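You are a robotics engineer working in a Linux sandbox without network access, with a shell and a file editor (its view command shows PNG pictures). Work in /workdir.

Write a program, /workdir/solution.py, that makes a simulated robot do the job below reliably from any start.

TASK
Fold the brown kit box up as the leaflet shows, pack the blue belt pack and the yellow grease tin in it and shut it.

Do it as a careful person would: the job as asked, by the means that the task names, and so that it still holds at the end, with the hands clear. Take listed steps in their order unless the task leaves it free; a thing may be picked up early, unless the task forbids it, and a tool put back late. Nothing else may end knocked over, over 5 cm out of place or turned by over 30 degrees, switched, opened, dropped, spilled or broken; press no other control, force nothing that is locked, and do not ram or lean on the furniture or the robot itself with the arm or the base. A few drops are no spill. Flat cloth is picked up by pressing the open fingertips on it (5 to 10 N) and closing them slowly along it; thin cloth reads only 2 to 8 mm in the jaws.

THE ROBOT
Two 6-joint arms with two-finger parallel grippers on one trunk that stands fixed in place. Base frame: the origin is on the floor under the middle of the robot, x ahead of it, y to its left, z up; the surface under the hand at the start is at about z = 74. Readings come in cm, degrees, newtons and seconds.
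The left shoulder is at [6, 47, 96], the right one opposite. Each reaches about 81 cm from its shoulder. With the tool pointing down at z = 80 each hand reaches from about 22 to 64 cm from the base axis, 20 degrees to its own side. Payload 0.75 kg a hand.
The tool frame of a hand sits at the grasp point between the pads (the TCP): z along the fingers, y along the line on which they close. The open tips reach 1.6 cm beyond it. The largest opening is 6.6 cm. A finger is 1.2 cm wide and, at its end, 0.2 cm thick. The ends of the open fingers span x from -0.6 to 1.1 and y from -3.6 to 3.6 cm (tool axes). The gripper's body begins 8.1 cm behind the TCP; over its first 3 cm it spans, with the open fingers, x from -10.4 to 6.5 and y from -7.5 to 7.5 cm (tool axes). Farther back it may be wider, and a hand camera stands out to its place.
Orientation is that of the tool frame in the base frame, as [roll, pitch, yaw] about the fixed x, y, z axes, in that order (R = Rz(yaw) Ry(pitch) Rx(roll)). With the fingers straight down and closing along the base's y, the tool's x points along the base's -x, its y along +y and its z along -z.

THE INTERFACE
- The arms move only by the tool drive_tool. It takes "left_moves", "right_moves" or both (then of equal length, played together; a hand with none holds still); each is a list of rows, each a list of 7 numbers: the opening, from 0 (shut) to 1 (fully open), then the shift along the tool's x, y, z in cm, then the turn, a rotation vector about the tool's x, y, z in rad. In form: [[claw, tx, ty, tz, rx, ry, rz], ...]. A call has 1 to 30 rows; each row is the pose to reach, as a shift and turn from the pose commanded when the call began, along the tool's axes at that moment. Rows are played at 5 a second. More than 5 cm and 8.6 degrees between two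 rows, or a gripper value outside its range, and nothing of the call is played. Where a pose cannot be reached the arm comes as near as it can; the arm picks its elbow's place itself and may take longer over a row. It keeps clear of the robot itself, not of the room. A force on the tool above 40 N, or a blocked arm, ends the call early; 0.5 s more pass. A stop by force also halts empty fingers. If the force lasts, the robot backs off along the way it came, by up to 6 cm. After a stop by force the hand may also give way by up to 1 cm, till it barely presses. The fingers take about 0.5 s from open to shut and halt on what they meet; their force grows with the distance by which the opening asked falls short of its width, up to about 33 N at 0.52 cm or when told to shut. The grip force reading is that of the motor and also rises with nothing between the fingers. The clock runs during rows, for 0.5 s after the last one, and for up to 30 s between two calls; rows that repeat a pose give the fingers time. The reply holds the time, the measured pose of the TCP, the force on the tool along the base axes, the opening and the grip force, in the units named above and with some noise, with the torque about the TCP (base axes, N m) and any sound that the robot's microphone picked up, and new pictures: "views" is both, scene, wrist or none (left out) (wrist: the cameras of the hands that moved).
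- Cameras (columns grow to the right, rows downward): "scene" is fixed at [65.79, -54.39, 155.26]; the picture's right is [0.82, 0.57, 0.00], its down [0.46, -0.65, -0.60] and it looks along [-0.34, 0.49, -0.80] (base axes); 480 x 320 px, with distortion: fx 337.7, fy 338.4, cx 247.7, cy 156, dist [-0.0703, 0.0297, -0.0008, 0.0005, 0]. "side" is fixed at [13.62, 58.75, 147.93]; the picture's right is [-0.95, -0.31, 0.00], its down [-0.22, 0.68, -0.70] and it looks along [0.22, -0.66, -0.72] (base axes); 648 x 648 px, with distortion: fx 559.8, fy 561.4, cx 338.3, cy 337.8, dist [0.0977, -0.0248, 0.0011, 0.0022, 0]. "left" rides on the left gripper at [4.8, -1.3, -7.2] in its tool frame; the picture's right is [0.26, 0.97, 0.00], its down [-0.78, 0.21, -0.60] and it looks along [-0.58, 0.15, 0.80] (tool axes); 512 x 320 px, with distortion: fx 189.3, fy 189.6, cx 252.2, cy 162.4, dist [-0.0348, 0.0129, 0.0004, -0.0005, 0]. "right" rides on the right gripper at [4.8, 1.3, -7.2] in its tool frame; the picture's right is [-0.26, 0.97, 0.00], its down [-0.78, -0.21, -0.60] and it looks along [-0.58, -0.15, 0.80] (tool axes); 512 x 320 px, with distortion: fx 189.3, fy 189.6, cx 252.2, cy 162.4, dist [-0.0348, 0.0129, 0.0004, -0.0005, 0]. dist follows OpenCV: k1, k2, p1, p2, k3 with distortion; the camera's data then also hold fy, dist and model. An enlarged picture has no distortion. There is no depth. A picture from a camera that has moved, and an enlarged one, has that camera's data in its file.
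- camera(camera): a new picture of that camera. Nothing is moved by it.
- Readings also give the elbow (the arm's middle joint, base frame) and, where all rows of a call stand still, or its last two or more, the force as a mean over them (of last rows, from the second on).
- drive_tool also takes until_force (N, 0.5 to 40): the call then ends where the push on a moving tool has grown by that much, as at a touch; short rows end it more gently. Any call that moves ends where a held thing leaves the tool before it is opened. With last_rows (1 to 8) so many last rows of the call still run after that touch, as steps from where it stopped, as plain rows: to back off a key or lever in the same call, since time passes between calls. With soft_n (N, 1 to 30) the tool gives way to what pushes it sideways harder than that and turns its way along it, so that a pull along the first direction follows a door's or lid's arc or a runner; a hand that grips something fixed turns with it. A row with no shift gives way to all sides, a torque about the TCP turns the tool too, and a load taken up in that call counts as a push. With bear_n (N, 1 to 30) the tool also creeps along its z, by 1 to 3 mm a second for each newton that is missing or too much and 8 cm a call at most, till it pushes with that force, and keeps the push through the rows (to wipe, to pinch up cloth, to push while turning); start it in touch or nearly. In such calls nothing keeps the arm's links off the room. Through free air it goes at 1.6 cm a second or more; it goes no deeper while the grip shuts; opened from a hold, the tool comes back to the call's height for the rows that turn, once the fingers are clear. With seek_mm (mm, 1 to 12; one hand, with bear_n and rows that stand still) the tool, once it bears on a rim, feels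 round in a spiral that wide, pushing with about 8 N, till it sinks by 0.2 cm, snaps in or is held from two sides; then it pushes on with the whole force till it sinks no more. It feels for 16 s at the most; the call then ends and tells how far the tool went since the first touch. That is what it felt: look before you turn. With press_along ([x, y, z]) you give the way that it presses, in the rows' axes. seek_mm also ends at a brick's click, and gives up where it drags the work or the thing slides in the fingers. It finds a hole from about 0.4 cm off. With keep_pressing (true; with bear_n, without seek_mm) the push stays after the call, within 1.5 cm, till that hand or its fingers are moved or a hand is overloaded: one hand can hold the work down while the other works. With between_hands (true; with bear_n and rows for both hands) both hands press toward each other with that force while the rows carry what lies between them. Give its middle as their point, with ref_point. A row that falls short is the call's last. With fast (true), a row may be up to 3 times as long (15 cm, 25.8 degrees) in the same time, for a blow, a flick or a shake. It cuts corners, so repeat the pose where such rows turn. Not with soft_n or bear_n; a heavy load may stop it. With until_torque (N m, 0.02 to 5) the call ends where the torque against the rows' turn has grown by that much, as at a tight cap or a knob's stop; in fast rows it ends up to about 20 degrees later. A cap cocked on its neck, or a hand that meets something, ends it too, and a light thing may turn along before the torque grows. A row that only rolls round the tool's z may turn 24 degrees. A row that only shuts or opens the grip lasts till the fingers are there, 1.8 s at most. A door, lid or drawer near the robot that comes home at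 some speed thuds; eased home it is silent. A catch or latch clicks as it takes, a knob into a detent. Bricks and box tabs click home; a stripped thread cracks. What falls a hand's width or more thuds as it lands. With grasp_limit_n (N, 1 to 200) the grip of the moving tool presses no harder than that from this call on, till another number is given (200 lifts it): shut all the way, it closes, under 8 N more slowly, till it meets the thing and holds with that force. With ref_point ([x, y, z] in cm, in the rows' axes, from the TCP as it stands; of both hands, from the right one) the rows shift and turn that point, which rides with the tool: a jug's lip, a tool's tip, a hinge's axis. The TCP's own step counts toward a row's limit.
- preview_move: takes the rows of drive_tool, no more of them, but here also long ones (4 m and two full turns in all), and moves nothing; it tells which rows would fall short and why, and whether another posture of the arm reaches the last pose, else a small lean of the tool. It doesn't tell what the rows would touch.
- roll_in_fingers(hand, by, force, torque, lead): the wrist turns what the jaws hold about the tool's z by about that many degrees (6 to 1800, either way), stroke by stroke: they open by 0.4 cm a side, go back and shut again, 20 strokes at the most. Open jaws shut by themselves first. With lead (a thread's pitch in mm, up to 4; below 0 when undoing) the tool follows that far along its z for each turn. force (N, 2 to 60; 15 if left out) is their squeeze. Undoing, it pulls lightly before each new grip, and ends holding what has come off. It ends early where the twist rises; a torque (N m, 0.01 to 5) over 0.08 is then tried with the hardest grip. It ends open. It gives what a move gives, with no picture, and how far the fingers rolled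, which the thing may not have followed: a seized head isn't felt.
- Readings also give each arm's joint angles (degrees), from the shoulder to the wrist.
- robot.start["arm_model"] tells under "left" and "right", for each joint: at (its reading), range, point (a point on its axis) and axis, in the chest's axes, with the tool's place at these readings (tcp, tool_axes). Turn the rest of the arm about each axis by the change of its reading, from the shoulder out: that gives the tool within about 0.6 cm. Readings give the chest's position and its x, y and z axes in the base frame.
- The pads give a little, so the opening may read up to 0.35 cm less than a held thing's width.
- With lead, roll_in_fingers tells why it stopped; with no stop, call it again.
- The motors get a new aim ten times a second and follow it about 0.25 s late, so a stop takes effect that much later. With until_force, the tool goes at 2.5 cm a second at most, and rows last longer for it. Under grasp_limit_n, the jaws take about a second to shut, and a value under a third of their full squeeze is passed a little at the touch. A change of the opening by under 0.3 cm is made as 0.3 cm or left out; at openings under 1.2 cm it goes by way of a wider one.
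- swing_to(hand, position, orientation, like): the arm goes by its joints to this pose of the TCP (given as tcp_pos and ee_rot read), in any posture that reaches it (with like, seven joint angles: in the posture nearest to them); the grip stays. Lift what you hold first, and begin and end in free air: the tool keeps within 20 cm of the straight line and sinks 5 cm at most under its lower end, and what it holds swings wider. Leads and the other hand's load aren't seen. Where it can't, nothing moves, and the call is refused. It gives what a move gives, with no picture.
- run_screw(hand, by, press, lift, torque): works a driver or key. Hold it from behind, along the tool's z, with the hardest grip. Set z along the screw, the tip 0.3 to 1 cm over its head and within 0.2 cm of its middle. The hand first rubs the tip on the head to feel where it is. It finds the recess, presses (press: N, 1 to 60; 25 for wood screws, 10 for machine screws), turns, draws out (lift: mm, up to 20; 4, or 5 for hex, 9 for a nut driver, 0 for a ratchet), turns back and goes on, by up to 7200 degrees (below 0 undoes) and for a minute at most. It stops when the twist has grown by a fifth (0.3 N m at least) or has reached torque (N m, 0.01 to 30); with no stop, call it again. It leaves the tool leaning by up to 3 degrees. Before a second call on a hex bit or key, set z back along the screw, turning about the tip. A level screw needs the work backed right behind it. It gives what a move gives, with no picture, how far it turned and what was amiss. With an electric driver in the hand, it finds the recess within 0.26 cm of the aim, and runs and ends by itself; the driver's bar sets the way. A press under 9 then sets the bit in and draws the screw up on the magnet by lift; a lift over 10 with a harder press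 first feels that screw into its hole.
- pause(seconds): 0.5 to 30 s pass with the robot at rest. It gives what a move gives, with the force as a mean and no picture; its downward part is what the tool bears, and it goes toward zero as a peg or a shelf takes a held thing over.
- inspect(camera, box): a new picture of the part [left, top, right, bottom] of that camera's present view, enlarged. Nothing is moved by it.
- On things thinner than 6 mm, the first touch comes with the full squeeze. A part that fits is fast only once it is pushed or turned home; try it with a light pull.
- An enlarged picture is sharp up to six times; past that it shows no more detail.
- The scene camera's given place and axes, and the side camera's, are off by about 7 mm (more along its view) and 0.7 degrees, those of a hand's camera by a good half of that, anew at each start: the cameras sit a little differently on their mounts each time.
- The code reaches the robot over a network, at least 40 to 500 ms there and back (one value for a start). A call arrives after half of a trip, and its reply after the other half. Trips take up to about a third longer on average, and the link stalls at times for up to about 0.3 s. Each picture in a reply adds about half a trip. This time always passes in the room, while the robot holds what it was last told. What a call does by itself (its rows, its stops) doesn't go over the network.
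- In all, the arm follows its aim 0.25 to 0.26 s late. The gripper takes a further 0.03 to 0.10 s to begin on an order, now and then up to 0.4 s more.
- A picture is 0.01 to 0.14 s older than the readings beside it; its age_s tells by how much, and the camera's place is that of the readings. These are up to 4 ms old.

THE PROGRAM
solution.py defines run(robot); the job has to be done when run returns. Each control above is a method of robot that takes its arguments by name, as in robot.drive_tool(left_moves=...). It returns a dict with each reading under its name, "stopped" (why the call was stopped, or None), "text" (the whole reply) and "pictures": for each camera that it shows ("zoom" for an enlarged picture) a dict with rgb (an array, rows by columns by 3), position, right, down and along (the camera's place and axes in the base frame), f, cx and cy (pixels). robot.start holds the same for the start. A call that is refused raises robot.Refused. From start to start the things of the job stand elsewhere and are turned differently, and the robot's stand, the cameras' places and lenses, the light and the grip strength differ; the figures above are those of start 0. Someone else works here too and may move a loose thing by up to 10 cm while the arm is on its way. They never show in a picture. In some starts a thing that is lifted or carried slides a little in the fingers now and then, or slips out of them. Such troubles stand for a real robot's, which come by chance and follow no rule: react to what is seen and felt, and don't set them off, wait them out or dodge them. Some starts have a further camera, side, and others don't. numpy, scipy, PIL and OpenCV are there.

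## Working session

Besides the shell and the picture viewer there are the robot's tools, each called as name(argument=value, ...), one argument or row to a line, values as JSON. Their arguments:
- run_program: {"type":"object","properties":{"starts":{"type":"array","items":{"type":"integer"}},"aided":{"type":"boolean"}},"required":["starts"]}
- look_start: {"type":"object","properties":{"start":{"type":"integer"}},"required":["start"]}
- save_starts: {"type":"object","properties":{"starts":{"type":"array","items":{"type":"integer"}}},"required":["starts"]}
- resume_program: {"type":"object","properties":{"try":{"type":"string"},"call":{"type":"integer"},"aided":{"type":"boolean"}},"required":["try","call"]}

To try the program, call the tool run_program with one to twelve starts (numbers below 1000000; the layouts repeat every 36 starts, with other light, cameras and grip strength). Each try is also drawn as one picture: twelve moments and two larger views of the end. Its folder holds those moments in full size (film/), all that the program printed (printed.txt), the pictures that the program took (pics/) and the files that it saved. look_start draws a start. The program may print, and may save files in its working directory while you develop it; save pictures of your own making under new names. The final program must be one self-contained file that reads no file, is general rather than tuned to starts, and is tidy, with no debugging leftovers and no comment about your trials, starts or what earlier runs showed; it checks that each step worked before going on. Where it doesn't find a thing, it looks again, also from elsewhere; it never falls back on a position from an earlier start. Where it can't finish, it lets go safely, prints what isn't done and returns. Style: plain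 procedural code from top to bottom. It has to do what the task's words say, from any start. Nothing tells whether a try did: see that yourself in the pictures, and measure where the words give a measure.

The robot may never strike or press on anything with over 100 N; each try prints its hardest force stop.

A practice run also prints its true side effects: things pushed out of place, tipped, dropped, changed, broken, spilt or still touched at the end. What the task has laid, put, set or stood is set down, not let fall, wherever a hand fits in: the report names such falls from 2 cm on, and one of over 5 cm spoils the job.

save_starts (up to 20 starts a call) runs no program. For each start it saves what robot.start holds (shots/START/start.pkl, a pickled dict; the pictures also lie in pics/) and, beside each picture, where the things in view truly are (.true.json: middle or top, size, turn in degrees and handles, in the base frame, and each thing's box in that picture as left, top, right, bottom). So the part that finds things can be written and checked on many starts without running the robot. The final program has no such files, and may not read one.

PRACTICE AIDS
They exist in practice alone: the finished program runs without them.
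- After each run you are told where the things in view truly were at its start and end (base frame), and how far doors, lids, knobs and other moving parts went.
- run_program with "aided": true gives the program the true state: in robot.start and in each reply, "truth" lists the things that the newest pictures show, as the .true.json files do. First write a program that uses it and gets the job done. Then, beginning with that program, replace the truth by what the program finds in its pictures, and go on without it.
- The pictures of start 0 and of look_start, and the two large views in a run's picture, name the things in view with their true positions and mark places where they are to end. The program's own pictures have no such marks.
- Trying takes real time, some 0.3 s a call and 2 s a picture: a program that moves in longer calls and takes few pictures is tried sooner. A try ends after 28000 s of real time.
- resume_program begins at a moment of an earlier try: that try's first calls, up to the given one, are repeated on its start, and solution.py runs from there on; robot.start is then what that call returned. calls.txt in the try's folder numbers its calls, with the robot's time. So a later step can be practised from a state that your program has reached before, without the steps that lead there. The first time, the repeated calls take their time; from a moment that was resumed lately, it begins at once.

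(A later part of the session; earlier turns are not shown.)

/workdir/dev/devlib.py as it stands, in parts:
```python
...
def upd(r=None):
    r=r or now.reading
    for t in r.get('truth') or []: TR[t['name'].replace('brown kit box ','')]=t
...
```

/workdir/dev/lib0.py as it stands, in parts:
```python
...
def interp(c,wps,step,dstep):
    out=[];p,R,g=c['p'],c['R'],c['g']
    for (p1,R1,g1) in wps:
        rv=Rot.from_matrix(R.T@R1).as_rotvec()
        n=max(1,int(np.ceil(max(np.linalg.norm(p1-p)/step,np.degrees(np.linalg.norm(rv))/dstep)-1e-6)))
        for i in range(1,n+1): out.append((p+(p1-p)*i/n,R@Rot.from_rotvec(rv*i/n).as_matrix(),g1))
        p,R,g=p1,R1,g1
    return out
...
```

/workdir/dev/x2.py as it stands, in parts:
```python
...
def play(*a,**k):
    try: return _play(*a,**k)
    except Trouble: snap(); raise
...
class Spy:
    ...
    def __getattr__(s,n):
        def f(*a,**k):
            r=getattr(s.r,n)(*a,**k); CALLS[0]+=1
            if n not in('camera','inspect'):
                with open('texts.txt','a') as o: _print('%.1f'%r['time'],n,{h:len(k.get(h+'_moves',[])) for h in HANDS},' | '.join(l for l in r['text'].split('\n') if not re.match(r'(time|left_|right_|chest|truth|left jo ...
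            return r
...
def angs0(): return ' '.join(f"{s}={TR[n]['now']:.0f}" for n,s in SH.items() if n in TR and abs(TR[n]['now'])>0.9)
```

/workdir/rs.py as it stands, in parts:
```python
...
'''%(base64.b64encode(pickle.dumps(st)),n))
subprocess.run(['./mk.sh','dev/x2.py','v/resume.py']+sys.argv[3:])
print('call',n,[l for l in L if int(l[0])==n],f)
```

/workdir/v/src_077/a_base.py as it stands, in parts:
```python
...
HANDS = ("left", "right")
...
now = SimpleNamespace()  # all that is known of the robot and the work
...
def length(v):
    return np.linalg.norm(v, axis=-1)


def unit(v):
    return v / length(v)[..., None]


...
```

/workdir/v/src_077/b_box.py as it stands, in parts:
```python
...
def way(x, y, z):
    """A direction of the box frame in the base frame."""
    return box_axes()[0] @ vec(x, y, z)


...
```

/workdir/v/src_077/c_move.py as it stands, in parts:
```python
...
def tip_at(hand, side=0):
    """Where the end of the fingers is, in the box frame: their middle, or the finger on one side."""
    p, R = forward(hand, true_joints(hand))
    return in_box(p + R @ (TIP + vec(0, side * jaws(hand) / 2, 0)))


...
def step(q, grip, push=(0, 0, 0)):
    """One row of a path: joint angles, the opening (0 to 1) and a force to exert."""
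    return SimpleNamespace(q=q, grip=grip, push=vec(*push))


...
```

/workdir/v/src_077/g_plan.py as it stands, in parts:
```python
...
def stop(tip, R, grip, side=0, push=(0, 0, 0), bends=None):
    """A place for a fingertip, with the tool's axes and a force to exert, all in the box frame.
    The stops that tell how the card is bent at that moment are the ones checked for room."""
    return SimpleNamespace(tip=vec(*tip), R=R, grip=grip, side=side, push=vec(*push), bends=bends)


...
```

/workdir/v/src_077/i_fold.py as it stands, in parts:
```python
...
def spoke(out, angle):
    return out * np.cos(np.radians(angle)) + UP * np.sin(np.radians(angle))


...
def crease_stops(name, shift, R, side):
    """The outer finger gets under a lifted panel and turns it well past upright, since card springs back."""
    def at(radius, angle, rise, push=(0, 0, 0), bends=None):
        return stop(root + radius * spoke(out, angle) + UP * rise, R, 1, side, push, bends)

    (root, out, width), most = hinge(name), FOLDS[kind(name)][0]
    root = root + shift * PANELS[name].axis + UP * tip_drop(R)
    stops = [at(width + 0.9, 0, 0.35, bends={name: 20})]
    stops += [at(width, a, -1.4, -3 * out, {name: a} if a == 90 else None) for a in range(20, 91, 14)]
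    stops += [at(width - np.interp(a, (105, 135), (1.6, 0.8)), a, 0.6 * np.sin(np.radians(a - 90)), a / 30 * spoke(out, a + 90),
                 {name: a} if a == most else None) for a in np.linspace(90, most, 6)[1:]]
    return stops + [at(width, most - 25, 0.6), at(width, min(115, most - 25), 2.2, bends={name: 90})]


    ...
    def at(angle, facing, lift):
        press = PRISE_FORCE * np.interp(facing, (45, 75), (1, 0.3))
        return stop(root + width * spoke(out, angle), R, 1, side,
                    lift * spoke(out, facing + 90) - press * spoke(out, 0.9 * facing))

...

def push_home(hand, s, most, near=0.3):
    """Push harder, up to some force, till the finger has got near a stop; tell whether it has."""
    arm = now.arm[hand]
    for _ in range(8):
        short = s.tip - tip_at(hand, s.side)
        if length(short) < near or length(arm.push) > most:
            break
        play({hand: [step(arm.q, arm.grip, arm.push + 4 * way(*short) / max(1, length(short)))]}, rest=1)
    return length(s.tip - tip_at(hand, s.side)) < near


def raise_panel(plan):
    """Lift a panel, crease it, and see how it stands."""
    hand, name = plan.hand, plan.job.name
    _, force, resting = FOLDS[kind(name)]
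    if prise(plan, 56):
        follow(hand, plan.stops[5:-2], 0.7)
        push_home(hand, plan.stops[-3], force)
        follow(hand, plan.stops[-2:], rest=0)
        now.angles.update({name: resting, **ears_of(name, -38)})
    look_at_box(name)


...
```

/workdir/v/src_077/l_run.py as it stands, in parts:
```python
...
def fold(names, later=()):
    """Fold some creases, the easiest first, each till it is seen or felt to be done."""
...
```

```bash
cd /workdir; python3 - <<'P'
s=open('dev/x2.py').read()
s=s.replace("(upd(r),angs0())[1],","(upd(r),angs0())[1],'W=%.1f/%.1f'%tuple(r[h+'_gripper_width'] for h in HANDS),")
open('dev/x2.py','w').write(s)
s=open('src/i_fold.py').read()
s=s.replace('''    stops += [at(width - np.interp(a, (105, 135), (1.6, 0.8)), a, 0.6 * np.sin(np.radians(a - 90)), a / 30 * spoke(out, a + 90),
                 {name: a} if a == most else None) for a in np.linspace(90, most, 6)[1:]]''','''    stops += [at(width - 1.4, a, 0.4 * np.sin(np.radians(a - 90)), a / 30 * spoke(out, a + 90), {name: a} if a == most else None)
              for a in np.linspace(90, most, 6)[1:]]''')
a=s.index('def push_home'); b=s.index('def raise_panel')
s=s[:a]+'''def push_home(hand, s, most, near=0.3):
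    """Push harder the way that a stop pushes, up to some force, till the finger has got near that stop."""
    arm, along = now.arm[hand], unit(s.push)
    while (s.tip - tip_at(hand, s.side)) @ along > near and length(arm.push) < most:
        play({hand: [step(arm.q, arm.grip, arm.push + 3 * way(*along))]}, rest=1)


'''+s[b:]
open('src/i_fold.py','w').write(s)
P
grep -n "push_home" src/*.py; cat > dev/y4.py <<'P'
def exp():
    fold(['front'],['front'])
P
./rs.py 078_start39 671 dev/y4.py dev/strict.py; cat src/k_lid.py
```

```text
src/i_fold.py:103:def push_home(hand, s, most, near=0.3):
src/i_fold.py:116:        push_home(hand, plan.stops[-3], force)
src/i_fold.py:281:        push_home(hand, s, 10, 0.8)
src/k_lid.py:85:        push_home(hand, low, 7, 0.4)
src/k_lid.py:109:    push_home(hand, swing[-1], 5, 0.4)
src/k_lid.py:113:        push_home(hand, plan.stops[-1], 8, 0.2)
call 241 [['241', '671.0', 's', 'camera']] runs/078_start39/ck_241_671.pkl

# ---------------------------------------------------------------- shutting the lid

SWING = ((14, 0), (22, 2), (30, 5), (42, 7), (54, 8), (66, 9), (78, 10), (90, 11),
         (90, 25), (90, 40), (90, 54))  # the back wall's and the lid's creases on the way over
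TUCK = ((54, 68, 3.2), (54, 85, 3.2), (54, 102, 3.2), (55, 116, 3.2), (64, 116, 3.1), (72, 115, 2.8),
        (78, 109, 2.3))  # the lid's and the flap's creases on the way in, and how far from its fold the flap is pushed


def hoist_stops(skew, side):
    """Pinch the flap and lift the flat lid by it till the back wall's crease gives; then let it down again."""
    def at(angle, lean, width, rise=0, pull=0, checked=False):
        tip = vec(0, 7.65, CARD / 2) + 19.6 * spoke(BACK, angle) + (1.9 + rise) * spoke(BACK, 90 - lean)
        return stop(tip, along_edge(BACK, skew, side, lean), width / OPENING, 0, pull * spoke(BACK, angle),
                    {"back": angle, "flap": 90 - lean - angle} if checked else None)

    return ([at(0, 15, 5.5, 3.8), at(0, 15, 5.5, checked=True), at(0, 15, 0)]
            + [at(a, 15 - 0.66 * a, 0, 0, 2, a == 75) for a in np.linspace(12, 75, 7)]
            + [at(a, 15 - 0.66 * a, 0) for a in (62, 49, 36, 23)] + [at(20, 0, 3), at(20, 0, 3, 4.5)])


def under_lid(R, back, lid, force=1.0, checked=False):
    """Shut fingers behind the lid, some way down from the flap's fold. While the lid is flatter than
    the fingers lean, it is their side that carries the fold."""
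    A, t = placements({**now.angles, "back": back, "lid": lid})["lid"]
    depth = np.interp(back + lid, (100, 144), (4.2, 5.8))
    if back + lid < 63:
        tip = A @ vec(0, 27.36, 0) + t + 0.3 * BACK + depth * turn(vec(np.radians(21), 0, 0)) @ R[:, 2]
    else:
        tip = A @ vec(0, 27.36 - depth, -0.25) + t
    return stop(tip, R, 0, 0, force * spoke(BACK, back + lid + 90), {"back": back, "lid": lid} if checked else None)


def lid_stops(skew, side):
    """Once the lid stays up a little, the fingers get under it, swing it over and press it down."""
    R = along_edge(BACK, skew, side, 48)
    return (hoist_stops(skew, side) + [stop((0, 31, 2), R, 0, bends={"back": 20})]
            + [under_lid(R, back, lid, np.interp(lid, (0, 11, 40), (0, 1, 2.5)), lid in (8, 25)) for back, lid in SWING]
            + [under_lid(R, 90, lid, 4, lid == 78) for lid, _, _ in TUCK[3:]]
            + [under_lid(R, 90, lid, 3) for lid in (84, 90)])


def guide_stops(skew, side, lean):
    """The other hand holds the box by its front wall, with the fingertips across it so that they stay out of its
    seams. Then it goes round the flap's edge, and pushes on the flap's face so that it passes behind that wall."""
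    def on_flap(lid, flap, depth, off=0):
        A, t = placements({**now.angles, "back": 90, "lid": lid, "flap": flap})["flap"]
        tip = A @ vec(0, 27.25 + depth, 0) + t - (tip_drop(A.T @ R) + off) * A[:, 2]
        return stop(tip, R, 0, 0, A[:, 2] * max(flap - 70, 0) / 14, {} if (lid, flap, depth) == TUCK[3] else None)

    R = along_edge(-BACK, skew, side, lean) @ rot_z(np.pi / 2)
    return ([stop((0, -6.9, 5.6 + tip_drop(R)), R, 0, 0, (0, 4, -15), {})]
            + [stop((0, y, z), R, 0) for y, z in ((-7, 6.5), (-7.5, 7.3), (-11, 8))]
            + [stop((0, -11.8, 14), R, 0, bends={}), on_flap(*TUCK[0], 3)] + [on_flap(*row) for row in TUCK])


def lid_job(name, state):
    ways = [(abs(skew) / 40, lid_stops(skew, side)) for skew, side in product(SKEWS[:5], (1, -1))]
    holds = [(abs(skew) / 60 + (lean < 45) * 0.1, guide_stops(skew, side, lean))
             for skew, side, lean in product(SKEWS[:7], (1, -1), (38, 46))]
    job = make_job(name, ways, holds, state)
    job.helps[0][0].costs = dict.fromkeys(HANDS, vec(*(cost for cost, _ in holds)))  # these fingers are meant to touch
    return job


def hoist_lid(hand, stops):
    """Lift the flat lid by its flap, if the pads feel that, and see how the lid stands afterwards."""
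    approach(hand, stops[0], 0.1)
    follow(hand, stops[:3], rest=3)
    if jaws(hand) > 0.08:
        follow(hand, stops[3:], 1.0, rest=0)
        now.angles["back"] = 20
    else:
        follow(hand, stops[1::-1], rest=0)
    look_at_box("back")


def tuck_flap(hand, lowering, steering):
    """Push the flap in and lower the lid, both hands in step; tell whether both kept to their paths."""
    guide, kept = OTHER[hand], True
    now.arm[guide].hold = None
    follow(guide, steering[1:9], 0.7, rest=0)
    for low, steer in zip(lowering, steering[9:]):
        play({hand: line(hand, [in_world(low)], 0.5), guide: line(guide, [in_world(steer)], 0.5)})
        push_home(hand, low, 7, 0.4)
        kept = tip_at(hand)[2] < low.tip[2] + 0.8 and tip_at(guide)[1] > steer.tip[1] - 1
        if not kept:
            break
    follow(guide, [stop(steer.tip + (0, -4.5, 3.5), steer.R, 0)], 0.5)
    return kept


def shut_lid(plan):
    """Swing the lid over, steer its flap in and press it down, and see whether it stays shut."""
    hand, guide = plan.hand, OTHER[plan.hand]
    if now.angles["back"] < 13:
        for name in WINGS:
            look_at_box(name)
        if still_open(WINGS):
            return
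        hoist_lid(hand, plan.stops[:16])
    if now.angles["back"] < 13 or not now.arm[guide].hold:
        return
    passed = sum(back + lid < now.angles["back"] + now.angles["lid"] - 22 for back, lid in SWING[:-1])
    swing, flap = plan.stops[17 + passed:28], now.angles["flap"]
    entry = stop(swing[0].tip + 7 * BACK, swing[0].R, 0)
    approach(hand, entry, 0.5)
    follow(hand, [entry] + swing, 1.0)
    push_home(hand, swing[-1], 5, 0.4)
    down = tuck_flap(hand, plan.stops[28:32], plan.helps[0])
    if down:
        follow(hand, plan.stops[32:], 0.4, rest=2)
        push_home(hand, plan.stops[-1], 8, 0.2)
        down = tip_at(hand)[2] < plan.stops[-1].tip[2] + 0.7
        follow(hand, [stop(plan.stops[-1].tip + 3 * UP, entry.R, 0)], 0.3)
        now.angles.update(back=90, lid=90, flap=90)
    else:
        follow(hand, plan.stops[27:22:-1] + [stop(plan.stops[23].tip + 12 * BACK, entry.R, 0)])
        now.angles.update(back=54, lid=40)
    retire(guide)
    retire(hand)
    look_at_box("lid")
    now.shut = down and now.angles["lid"] > 84 and now.angles["back"] > 82
    now.angles["flap"] = 90 if now.shut else flap
```

```bash
cd /workdir; wc -l src/*; cat mk.sh; cat lg.sh; cat tx.sh; cat rs.py; ls dev; cat dev/y4.py
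```

```text
  138 src/a_base.py
   93 src/b_box.py
  127 src/c_move.py
  177 src/d_room.py
  335 src/e_see.py
  245 src/f_look.py
  165 src/g_plan.py
  105 src/h_shift.py
  291 src/i_fold.py
  116 src/j_pack.py
  124 src/k_lid.py
  115 src/l_run.py
 2031 total
#!/bin/bash
cd /workdir; cat src/[a-y]_*.py dev/devlib.py "$@" > solution.py; python3 -m py_compile solution.py
#!/bin/bash
# lg.sh [grep -v pattern] [width]: logs of the last run
cd /workdir; n=$(ls runs | tail -1 | cut -c1-3); for d in runs/${n}_*; do echo "== $d"; grep -v "${1:-^$}" $d/log.txt | cut -c1-${2:-200}; done
#!/bin/bash
# tx.sh run t0 t1 [keys]: per-call angles and forces
python3 - "$@" <<'P'
import sys,re
run,a,b=sys.argv[1],float(sys.argv[2]),float(sys.argv[3]); keys=(sys.argv[4] if len(sys.argv)>4 else 'BW LID FL LW RW').split()
for l in open(f'/workdir/runs/{run}/texts.txt'):
    t=float(l.split()[0])
    if a<=t<=b and 'swing_to' not in l:
        n=re.search(r"'left': (\d+), 'right': (\d+)",l).groups(); F=re.findall(r'\], \[([^\]]*)\]\)',l)
        st=re.findall(r'stopped in row \d+ \(\w+ hand\)|heard: [a-z, ]+|out of reach',l)
        print('%.0f'%t,'/'.join(n),*[w for w in l.split() if w.split('=')[0] in keys and '=' in w],'|',*['(%s)'%','.join('%.0f'%float(x) for x in f.split(',')) for f in F],*st)
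P
#!/usr/bin/env python3
# rs.py run time extra.py : builds solution.py that restores the checkpoint and calls exp()
import sys,glob,base64,pickle,subprocess,re
run,t=sys.argv[1],float(sys.argv[2])
T=lambda f:float(re.findall(r'([\d.]+)\.pkl',f)[0])
f=min(glob.glob(f'runs/{run}/ck_*.pkl'),key=lambda f:abs(T(f)-t))
L=[l.split() for l in open(f'runs/{run}/calls.txt') if l[:1].isdigit()]
m=re.findall(r'ck_(\d+)_',f)
n=int(m[0]) if m else max(int(l[0]) for l in L if float(l[1])<T(f)+.5)
st=pickle.load(open(f,'rb'))
for a in st['arm'].values(): a.camera.cam={**a.camera.cam,'rgb':a.camera.cam['rgb'][...,:0]}; a.camera.cam.pop('truth',None)
open('v/resume.py','w').write('''
def run(robot):
    restore(robot,%r,%d)
    try: exp()
    except Enough: pass
    except Exception: log(traceback.format_exc())
    finally: log('END',angs(),things_true()); dump()
'''%(base64.b64encode(pickle.dumps(st)),n))
subprocess.run(['./mk.sh','dev/x2.py','v/resume.py']+sys.argv[3:])
print('call',n,[l for l in L if int(l[0])==n],f)
ck.py
collect1.py
devlib.py
e1.py
e10.py
e11.py
e12.py
e13.py
e14.py
e15.py
e16.py
e17.py
e18.py
e19.py
e2.py
e20.py
e21.py
e22.py
e23.py
e24.py
e25.py
e26.py
e27.py
e3.py
e4.py
e5.py
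e6.py
e7.py
e8.py
e9.py
geo.py
kin.py
lib0.py
lib1.py
lidlib.py
mont.py
off.py
ortho.py
pl.py
sheet.py
sim.py
strict.py
summ.py
t1.py
t10.py
t11.py
t12.py
t13.py
t14.py
t15.py
t16.py
t17.py
t18.py
t19.py
t2.py
t20.py
t21.py
t22.py
t23.py
t24.py
t25.py
t26.py
t3.py
t4.py
t5.py
t6.py
t7.py
t8.py
t9.py
util.py
vis.py
x1.py
x2.py
y1.py
y2.py
y3.py
y4.py
y5.py
y6.py
y7.py
y8.py
def exp():
    fold(['front'],['front'])
```

```bash
cd /workdir; cat src/a_base.py src/b_box.py src/c_move.py
```

```text
"""Fold the kit box, pack the belt pack and the grease tin in it, and shut it.

Lengths are in cm. The box frame has its origin under the middle of the box's
floor, x toward the right side wall, y toward the lid and z up.
"""
import re
from itertools import product
from types import SimpleNamespace

import cv2
import numpy as np
from scipy.ndimage import map_coordinates, maximum_filter
from scipy.optimize import least_squares
from scipy.spatial import cKDTree
from scipy.spatial.distance import cdist
from scipy.spatial.transform import Rotation

TABLE = 74.0
HANDS = ("left", "right")
SIGN = {"left": -1, "right": 1}
OTHER = {"left": "right", "right": "left"}
BACK, UP = np.eye(3)[1:]

now = SimpleNamespace()  # all that is known of the robot and the work


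class Trouble(Exception):
    """A step that could not be done."""


# ---------------------------------------------------------------- small geometry

def vec(*values):
    return np.array(values, float)


def length(v):
    return np.linalg.norm(v, axis=-1)


def unit(v):
    return v / length(v)[..., None]


def turn(rotvec):
    return cv2.Rodrigues(np.asarray(rotvec, float))[0]


def rotvec_of(R):
    return Rotation.from_matrix(R).as_rotvec()


def rot_y(a):
    c, s, o = np.cos(a), np.sin(a), np.zeros(np.shape(a))
    return np.stack([c, o, s, o, o + 1, o, -s, o, c], -1).reshape(*o.shape, 3, 3)


def rot_z(a):
    c, s, o = np.cos(a), np.sin(a), np.zeros(np.shape(a))
    return np.stack([c, -s, o, s, c, o, o, o, o + 1], -1).reshape(*o.shape, 3, 3)


def frame(z, y):
    """Axes with this z, and y as near to the given one as can be."""
    x = unit(np.cross(y, z))
    return np.stack([x, np.cross(unit(z), x), unit(z)], -1)


def grid(*ranges):
    """Every combination of some values, one to a row."""
    return np.stack(np.meshgrid(*ranges, indexing="ij"), -1).reshape(-1, len(ranges)).astype(float)


DOWN = frame(-UP, vec(0, 1, 0))  # the tool's axes with the fingers straight down


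# ---------------------------------------------------------------- the arms' geometry

UPPER, BEND, FORE, HAND = 30.585, np.arctan2(5.955, 30), 30.0, 19.97
Q_LOW = np.radians([-175, -104, 2, -175, -105, -175])
Q_HIGH = np.radians([175, 70, 178, 175, 126, 175])
OPENING = 6.6
TIP = vec(0.25, 0, 1.6)  # the end of the shut fingers, in tool axes


def shoulder(hand):
    return vec(6, -47 * SIGN[hand], 96)


def links(hand, q):
    """The TCP, the tool's axes, and a point and an axis for each joint."""
    s, q = SIGN[hand], np.moveaxis(q, -1, 0)
    waist = rot_z(s * q[0])
    base = shoulder(hand) + 0 * waist[..., 2]
    elbow = base + (waist @ rot_y(q[1] + BEND))[..., 2] * UPPER
    fore = waist @ rot_y(q[1] + q[2])
    wrist = elbow + fore[..., 2] * FORE
    rolled = fore @ rot_z(s * q[3])
    R = rolled @ rot_y(q[4]) @ rot_z(s * q[5])
    points = [base, base, elbow, wrist, wrist, wrist]
    axes = [s * waist[..., 2], waist[..., 1], waist[..., 1], s * fore[..., 2], rolled[..., 1], s * R[..., 2]]
    return wrist + R[..., 2] * HAND, R, np.stack(points, -2), np.stack(axes, -2)


def forward(hand, q):
    return links(hand, q)[:2]


def inverse(hand, p, R):
    """The joint angles for a pose, with the wrist bent down; they are NaN where it is out of reach."""
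    s = SIGN[hand]
    w = p - R[..., 2] * HAND - shoulder(hand)
    d = length(w)
    d = np.where((d > 8) & (d < UPPER + FORE - 0.01), d, np.nan)
    waist = np.arctan2(w[..., 1], w[..., 0])
    lift = np.arccos(w[..., 2] / d) - np.arccos((UPPER ** 2 + d * d - FORE ** 2) / (2 * UPPER * d)) - BEND
    elbow = np.pi + BEND - np.arccos((UPPER ** 2 + FORE ** 2 - d * d) / (2 * UPPER * FORE))
    M = np.swapaxes(rot_z(waist) @ rot_y(lift + elbow), -1, -2) @ R
    return np.stack([s * waist, lift, elbow, s * np.arctan2(M[..., 1, 2], M[..., 0, 2]),
                     np.arccos(np.clip(M[..., 2, 2], -1, 1)), s * np.arctan2(M[..., 2, 1], -M[..., 2, 0])], -1)


def joint_torques(hand, q, force):
    """What a force (N) at the fingertips asks of each joint (N m)."""
    p, R, points, axes = links(hand, q)
    return np.sum(np.cross(axes, (p + R @ TIP)[..., None, :] - points) * force[..., None, :], -1) / 100


def weight_torques(hand, q):
    """What the arm's own weight puts on each joint (N m)."""
    _, R, points, axes = links(hand, q)
    base, elbow, wrist = (points[..., i, :] for i in (0, 2, 3))
    masses = [(0.8, base + 0.7 * (elbow - base), 2), (0.8, elbow + 0.55 * (wrist - elbow), 3),
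              (0.85, wrist + R @ vec(-1, 0, 8.5), 6)]
    return -0.0981 * sum(np.cross(axes, centre[..., None, :] - points)[..., 2] * mass * (np.arange(6) < carried_by)
                         for mass, centre, carried_by in masses)


# ---------------------------------------------------------------- the box's geometry

CARD = 0.3  # the card's thickness


def make_panels():
    """Each panel of the flat blank: what it hangs on, its crease, the way out from it, its outline."""
    panels = {}

    def add(name, parent, pivot, out, outline):
        outline = np.array(outline, float)
        if np.sum(outline[:, 0] * np.roll(outline[:, 1], -1) - outline[:, 1] * np.roll(outline[:, 0], -1)) < 0:
            outline = outline[::-1]
        panels[name] = SimpleNamespace(parent=parent, pivot=vec(*pivot, CARD / 2), out=vec(*out, 0),
                                       axis=vec(out[1], -out[0], 0), outline=outline)

    def strip(y0, x0, y1, x1):
        return [(x0, y0), (x1, y1), (-x1, y1), (-x0, y0)]

    add("floor", None, (0, 0), (0, 1), strip(-7.66, 9.15, 7.65, 9.15))
    add("front", "floor", (0, -7.66), (0, -1), strip(-7.66, 9.25, -12.96, 9.25))
    add("top", "front", (0, -12.96), (0, -1), strip(-12.96, 8.9, -13.64, 8.9))
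    add("inner", "top", (0, -13.64), (0, -1), strip(-13.64, 8.87, -18.85, 8.6))
    add("back", "floor", (0, 7.65), (0, 1), strip(7.65, 9.2, 12.96, 9.2))
    add("lid", "back", (0, 12.96), (0, 1), strip(12.96, 8.75, 27.25, 8.75))
    add("flap", "lid", (0, 27.25), (0, 1), strip(27.25, 8.25, 31.7, 7.05))
    ear = [(9.55, 7.32), (14.32, 7.32), (14.32, 11.27), (13.3, 13.25), (9.55, 13.25)]
    wing = [(8.7, 13.5), (9.65, 13.73), (10.53, 14.3), (11.43, 15.27), (12.38, 16.73), (13.25, 18.48),
            (13.25, 24.8), (8.7, 26.6)]
    for s in (1, -1):
        add(("side", s), "floor", (9.15 * s, 0), (s, 0),
            [(9.15 * s, -7.32), (14.5 * s, -7.32), (14.5 * s, 7.32), (9.15 * s, 7.32)])
        for end in (1, -1):
            add(("ear", s, end), ("side", s), (11.9 * s, 7.32 * end), (0, end), [(x * s, y * end) for x, y in ear])
        add(("wing", s), "lid", (8.7 * s, 20), (s, 0), [(x * s, y) for x, y in wing])
    return panels


PANELS = make_panels()
SIDES, WINGS = ([(name, s) for s in (1, -1)] for name in ("side", "wing"))
EARS = [("ear", s, end) for s, end in product((1, -1), repeat=2)]


def kind(name):
    return name if isinstance(name, str) else name[0]


def chain(name):
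    """A panel and all that it hangs on."""
    return [name] + chain(PANELS[name].parent) if name else []


def rolled(front, bend):
    """The creases of the front wall, with its inner wall bent over by so much in all."""
    return {"front": front, "top": bend / 2, "inner": bend / 2}


def ears_of(name, angle):
    return {ear: angle for ear in EARS if PANELS[ear].parent == name}


def placements(angles):
    """For each panel the turn and shift that take it from the flat blank to its folded place."""
    placed = {"floor": (np.eye(3), np.zeros(3))}
    for name, panel in PANELS.items():
        if panel.parent:
            R, t = placed[panel.parent]
            fold = turn(panel.axis * np.radians(angles[name]))
            placed[name] = R @ fold, t + R @ (panel.pivot - fold @ panel.pivot)
    return placed


def box_axes(pose=None):
    x, y, yaw = now.box if pose is None else pose
    return rot_z(yaw), vec(x, y, TABLE)


def world(x, y, z):
    """A point of the box frame in the base frame."""
    R, t = box_axes()
    return t + R @ vec(x, y, z)


def way(x, y, z):
    """A direction of the box frame in the base frame."""
    return box_axes()[0] @ vec(x, y, z)


def in_box(p):
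    R, t = box_axes()
    return (p - t) @ R


# ---------------------------------------------------------------- moving the arms

STIFFNESS = vec(100, 265, 227, 100, 95, 15)  # N m per rad
SAG = np.radians([0, 0.145, 0.17, 0.6, 1.0, 1.0])  # rad per N m of the arm's weight
STICK = np.radians([0.22, 0.75, 0.42, 0.15, 0.11, 0.33])  # how far friction holds each joint back


def read_joints(hand):
    """The motors' angles, taken from the TCP's reading since that has more digits."""
    r = now.reading
    rough = np.radians(np.delete(r[hand + "_joint angles"], 2))
    R = Rotation.from_euler("xyz", r[hand + "_ee_rot"], degrees=True).as_matrix()
    fine = inverse(hand, vec(*r[hand + "_tcp_pos"]), R)
    return fine if np.abs(fine - rough).max() < 0.005 else rough


def true_joints(hand):
    return read_joints(hand) + now.arm[hand].offset


def jaws(hand):
    return now.reading[hand + "_gripper_width"]


def tip_at(hand, side=0):
    """Where the end of the fingers is, in the box frame: their middle, or the finger on one side."""
    p, R = forward(hand, true_joints(hand))
    return in_box(p + R @ (TIP + vec(0, side * jaws(hand) / 2, 0)))


def take_over(hand):
    """Start following an arm from where it rests; a swing on the spot makes its commanded pose known."""
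    arm = now.arm[hand]
    q = read_joints(hand)
    p, R = forward(hand, q - SAG * weight_torques(hand, q))
    now.reading = now.robot.swing_to(hand=hand, position=p.tolist(),
                                     orientation=Rotation.from_matrix(R).as_euler("xyz", degrees=True).tolist())
    arm.commanded = p, R
    arm.q = true_joints(hand)
    arm.grip = min(1.0, jaws(hand) / (OPENING - 0.05))
    arm.drift = np.zeros(6)
    arm.push = np.zeros(3)


def step(q, grip, push=(0, 0, 0)):
    """One row of a path: joint angles, the opening (0 to 1) and a force to exert."""
    return SimpleNamespace(q=q, grip=grip, push=vec(*push))


def line(hand, poses, pace=1.0, start=None):
    """Rows along straight lines through poses: (TCP, axes, opening), or with a force as a fourth."""
    last = start or now.arm[hand]
    grip, push = last.grip, last.push
    p, R = forward(hand, last.q)
    path = []
    for p1, R1, grip1, *force in poses:
        push1 = force[0] if force else np.zeros(3)
        swing = rotvec_of(R.T @ R1)
        n = int(max(length(p1 - p) / pace, np.degrees(length(swing)) / min(6, 5 * pace),
                    length(push1 - push) / 4, abs(grip1 - grip) / 0.3) - 1e-3) + 1
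        ks = np.arange(1, n + 1) / n
        qs = inverse(hand, p + ks[:, None] * (p1 - p), np.array([R @ turn(k * swing) for k in ks]))
        if np.isnan(qs).any():
            raise Trouble("the %s hand can't reach" % hand)
        path += [step(q, grip + k * (grip1 - grip), push + k * (push1 - push)) for q, k in zip(qs, ks)]
        p, R, grip, push = p1, R1, grip1, push1
    return path


def glide(hand, q0, q1, grip):
    """Rows along a straight line in the joints."""
    p, R = forward(hand, np.linspace(q0, q1, 9))
    far = length(np.diff(p, axis=0)).max() * 8
    wide = length(rotvec_of(np.swapaxes(R[:-1], 1, 2) @ R[1:])).max() * 8
    n = int(max(far / 3.5, np.degrees(wide) / 7)) + 1
    return [step(q, grip) for q in np.linspace(q0, q1, n + 1)[1:]]


def aims(hand, path):
    """The poses to command so that the soft, sticking joints follow a path, and each joint's way of moving."""
    arm = now.arm[hand]
    q = np.array([row.q for row in path])
    load = joint_torques(hand, q, np.array([row.push for row in path])) / STIFFNESS
    drifts = [arm.drift]
    for change in np.diff(np.vstack([arm.q, q]), axis=0):
        drifts.append(np.clip(drifts[-1] + change / np.radians(0.1), -1, 1))
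    drifts = np.array(drifts[1:])
    return list(zip(*forward(hand, q - arm.offset - SAG * weight_torques(hand, q) + STICK * drifts + load), drifts))


def play(paths, rest=1, carrying=False, squeeze=200):
    """Play paths of one or both hands together; `rest` more rows let them settle."""
    count = max(len(path) for path in paths.values()) + rest
    paths = {hand: path + path[-1:] * (count - len(path)) for hand, path in paths.items()}
    wanted = {hand: aims(hand, path) for hand, path in paths.items()}
    rows = []
    before = {hand: now.arm[hand].commanded for hand in paths}
    for i in range(count):
        shifts = {h: (wanted[h][i][0] - before[h][0], rotvec_of(before[h][1].T @ wanted[h][i][1])) for h in paths}
        n = int(max(max(length(d) / 4.8, np.degrees(length(w)) / 8.3) for d, w in shifts.values())) + 1
        for k in np.arange(1, n + 1) / n:
            rows.append((i, {h: (before[h][0] + k * d, before[h][1] @ turn(k * w)) for h, (d, w) in shifts.items()}))
        before = rows[-1][1]
    for first in range(0, len(rows), 30):
        part = rows[first:first + 30]
        moves = {}
        for hand, path in paths.items():
            p0, R0 = now.arm[hand].commanded
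            moves[hand + "_moves"] = [[float(np.clip(path[i].grip, 0, 1)), *(R0.T @ (poses[hand][0] - p0)).tolist(),
                                       *rotvec_of(R0.T @ poses[hand][1]).tolist()] for i, poses in part]
        now.reading = now.robot.drive_tool(**moves, grasp_limit_n=squeeze, views="none")
        now.clicks += sum(said.count("click") for said in re.findall("heard:.*", now.reading["text"]))
        why = now.reading["stopped"] or "".join(re.findall("out of reach.*", now.reading["text"])[:1])
        if why:
            for hand in HANDS:
                take_over(hand)
            if carrying or "left the tool" not in why:  # card that slides between the fingers counts as held
                raise Trouble("a hand was " + why)
            i = part[min(int(re.search(r"\d+", why).group()), len(part)) - 1][0]
            return play({hand: path[i:] for hand, path in paths.items()}, 0, carrying, squeeze)
        i, poses = part[-1]
        for hand, path in paths.items():
            arm = now.arm[hand]
            arm.commanded, arm.drift = poses[hand], wanted[hand][i][2]
            arm.q, arm.grip, arm.push = path[i].q, path[i].grip, path[i].push
```

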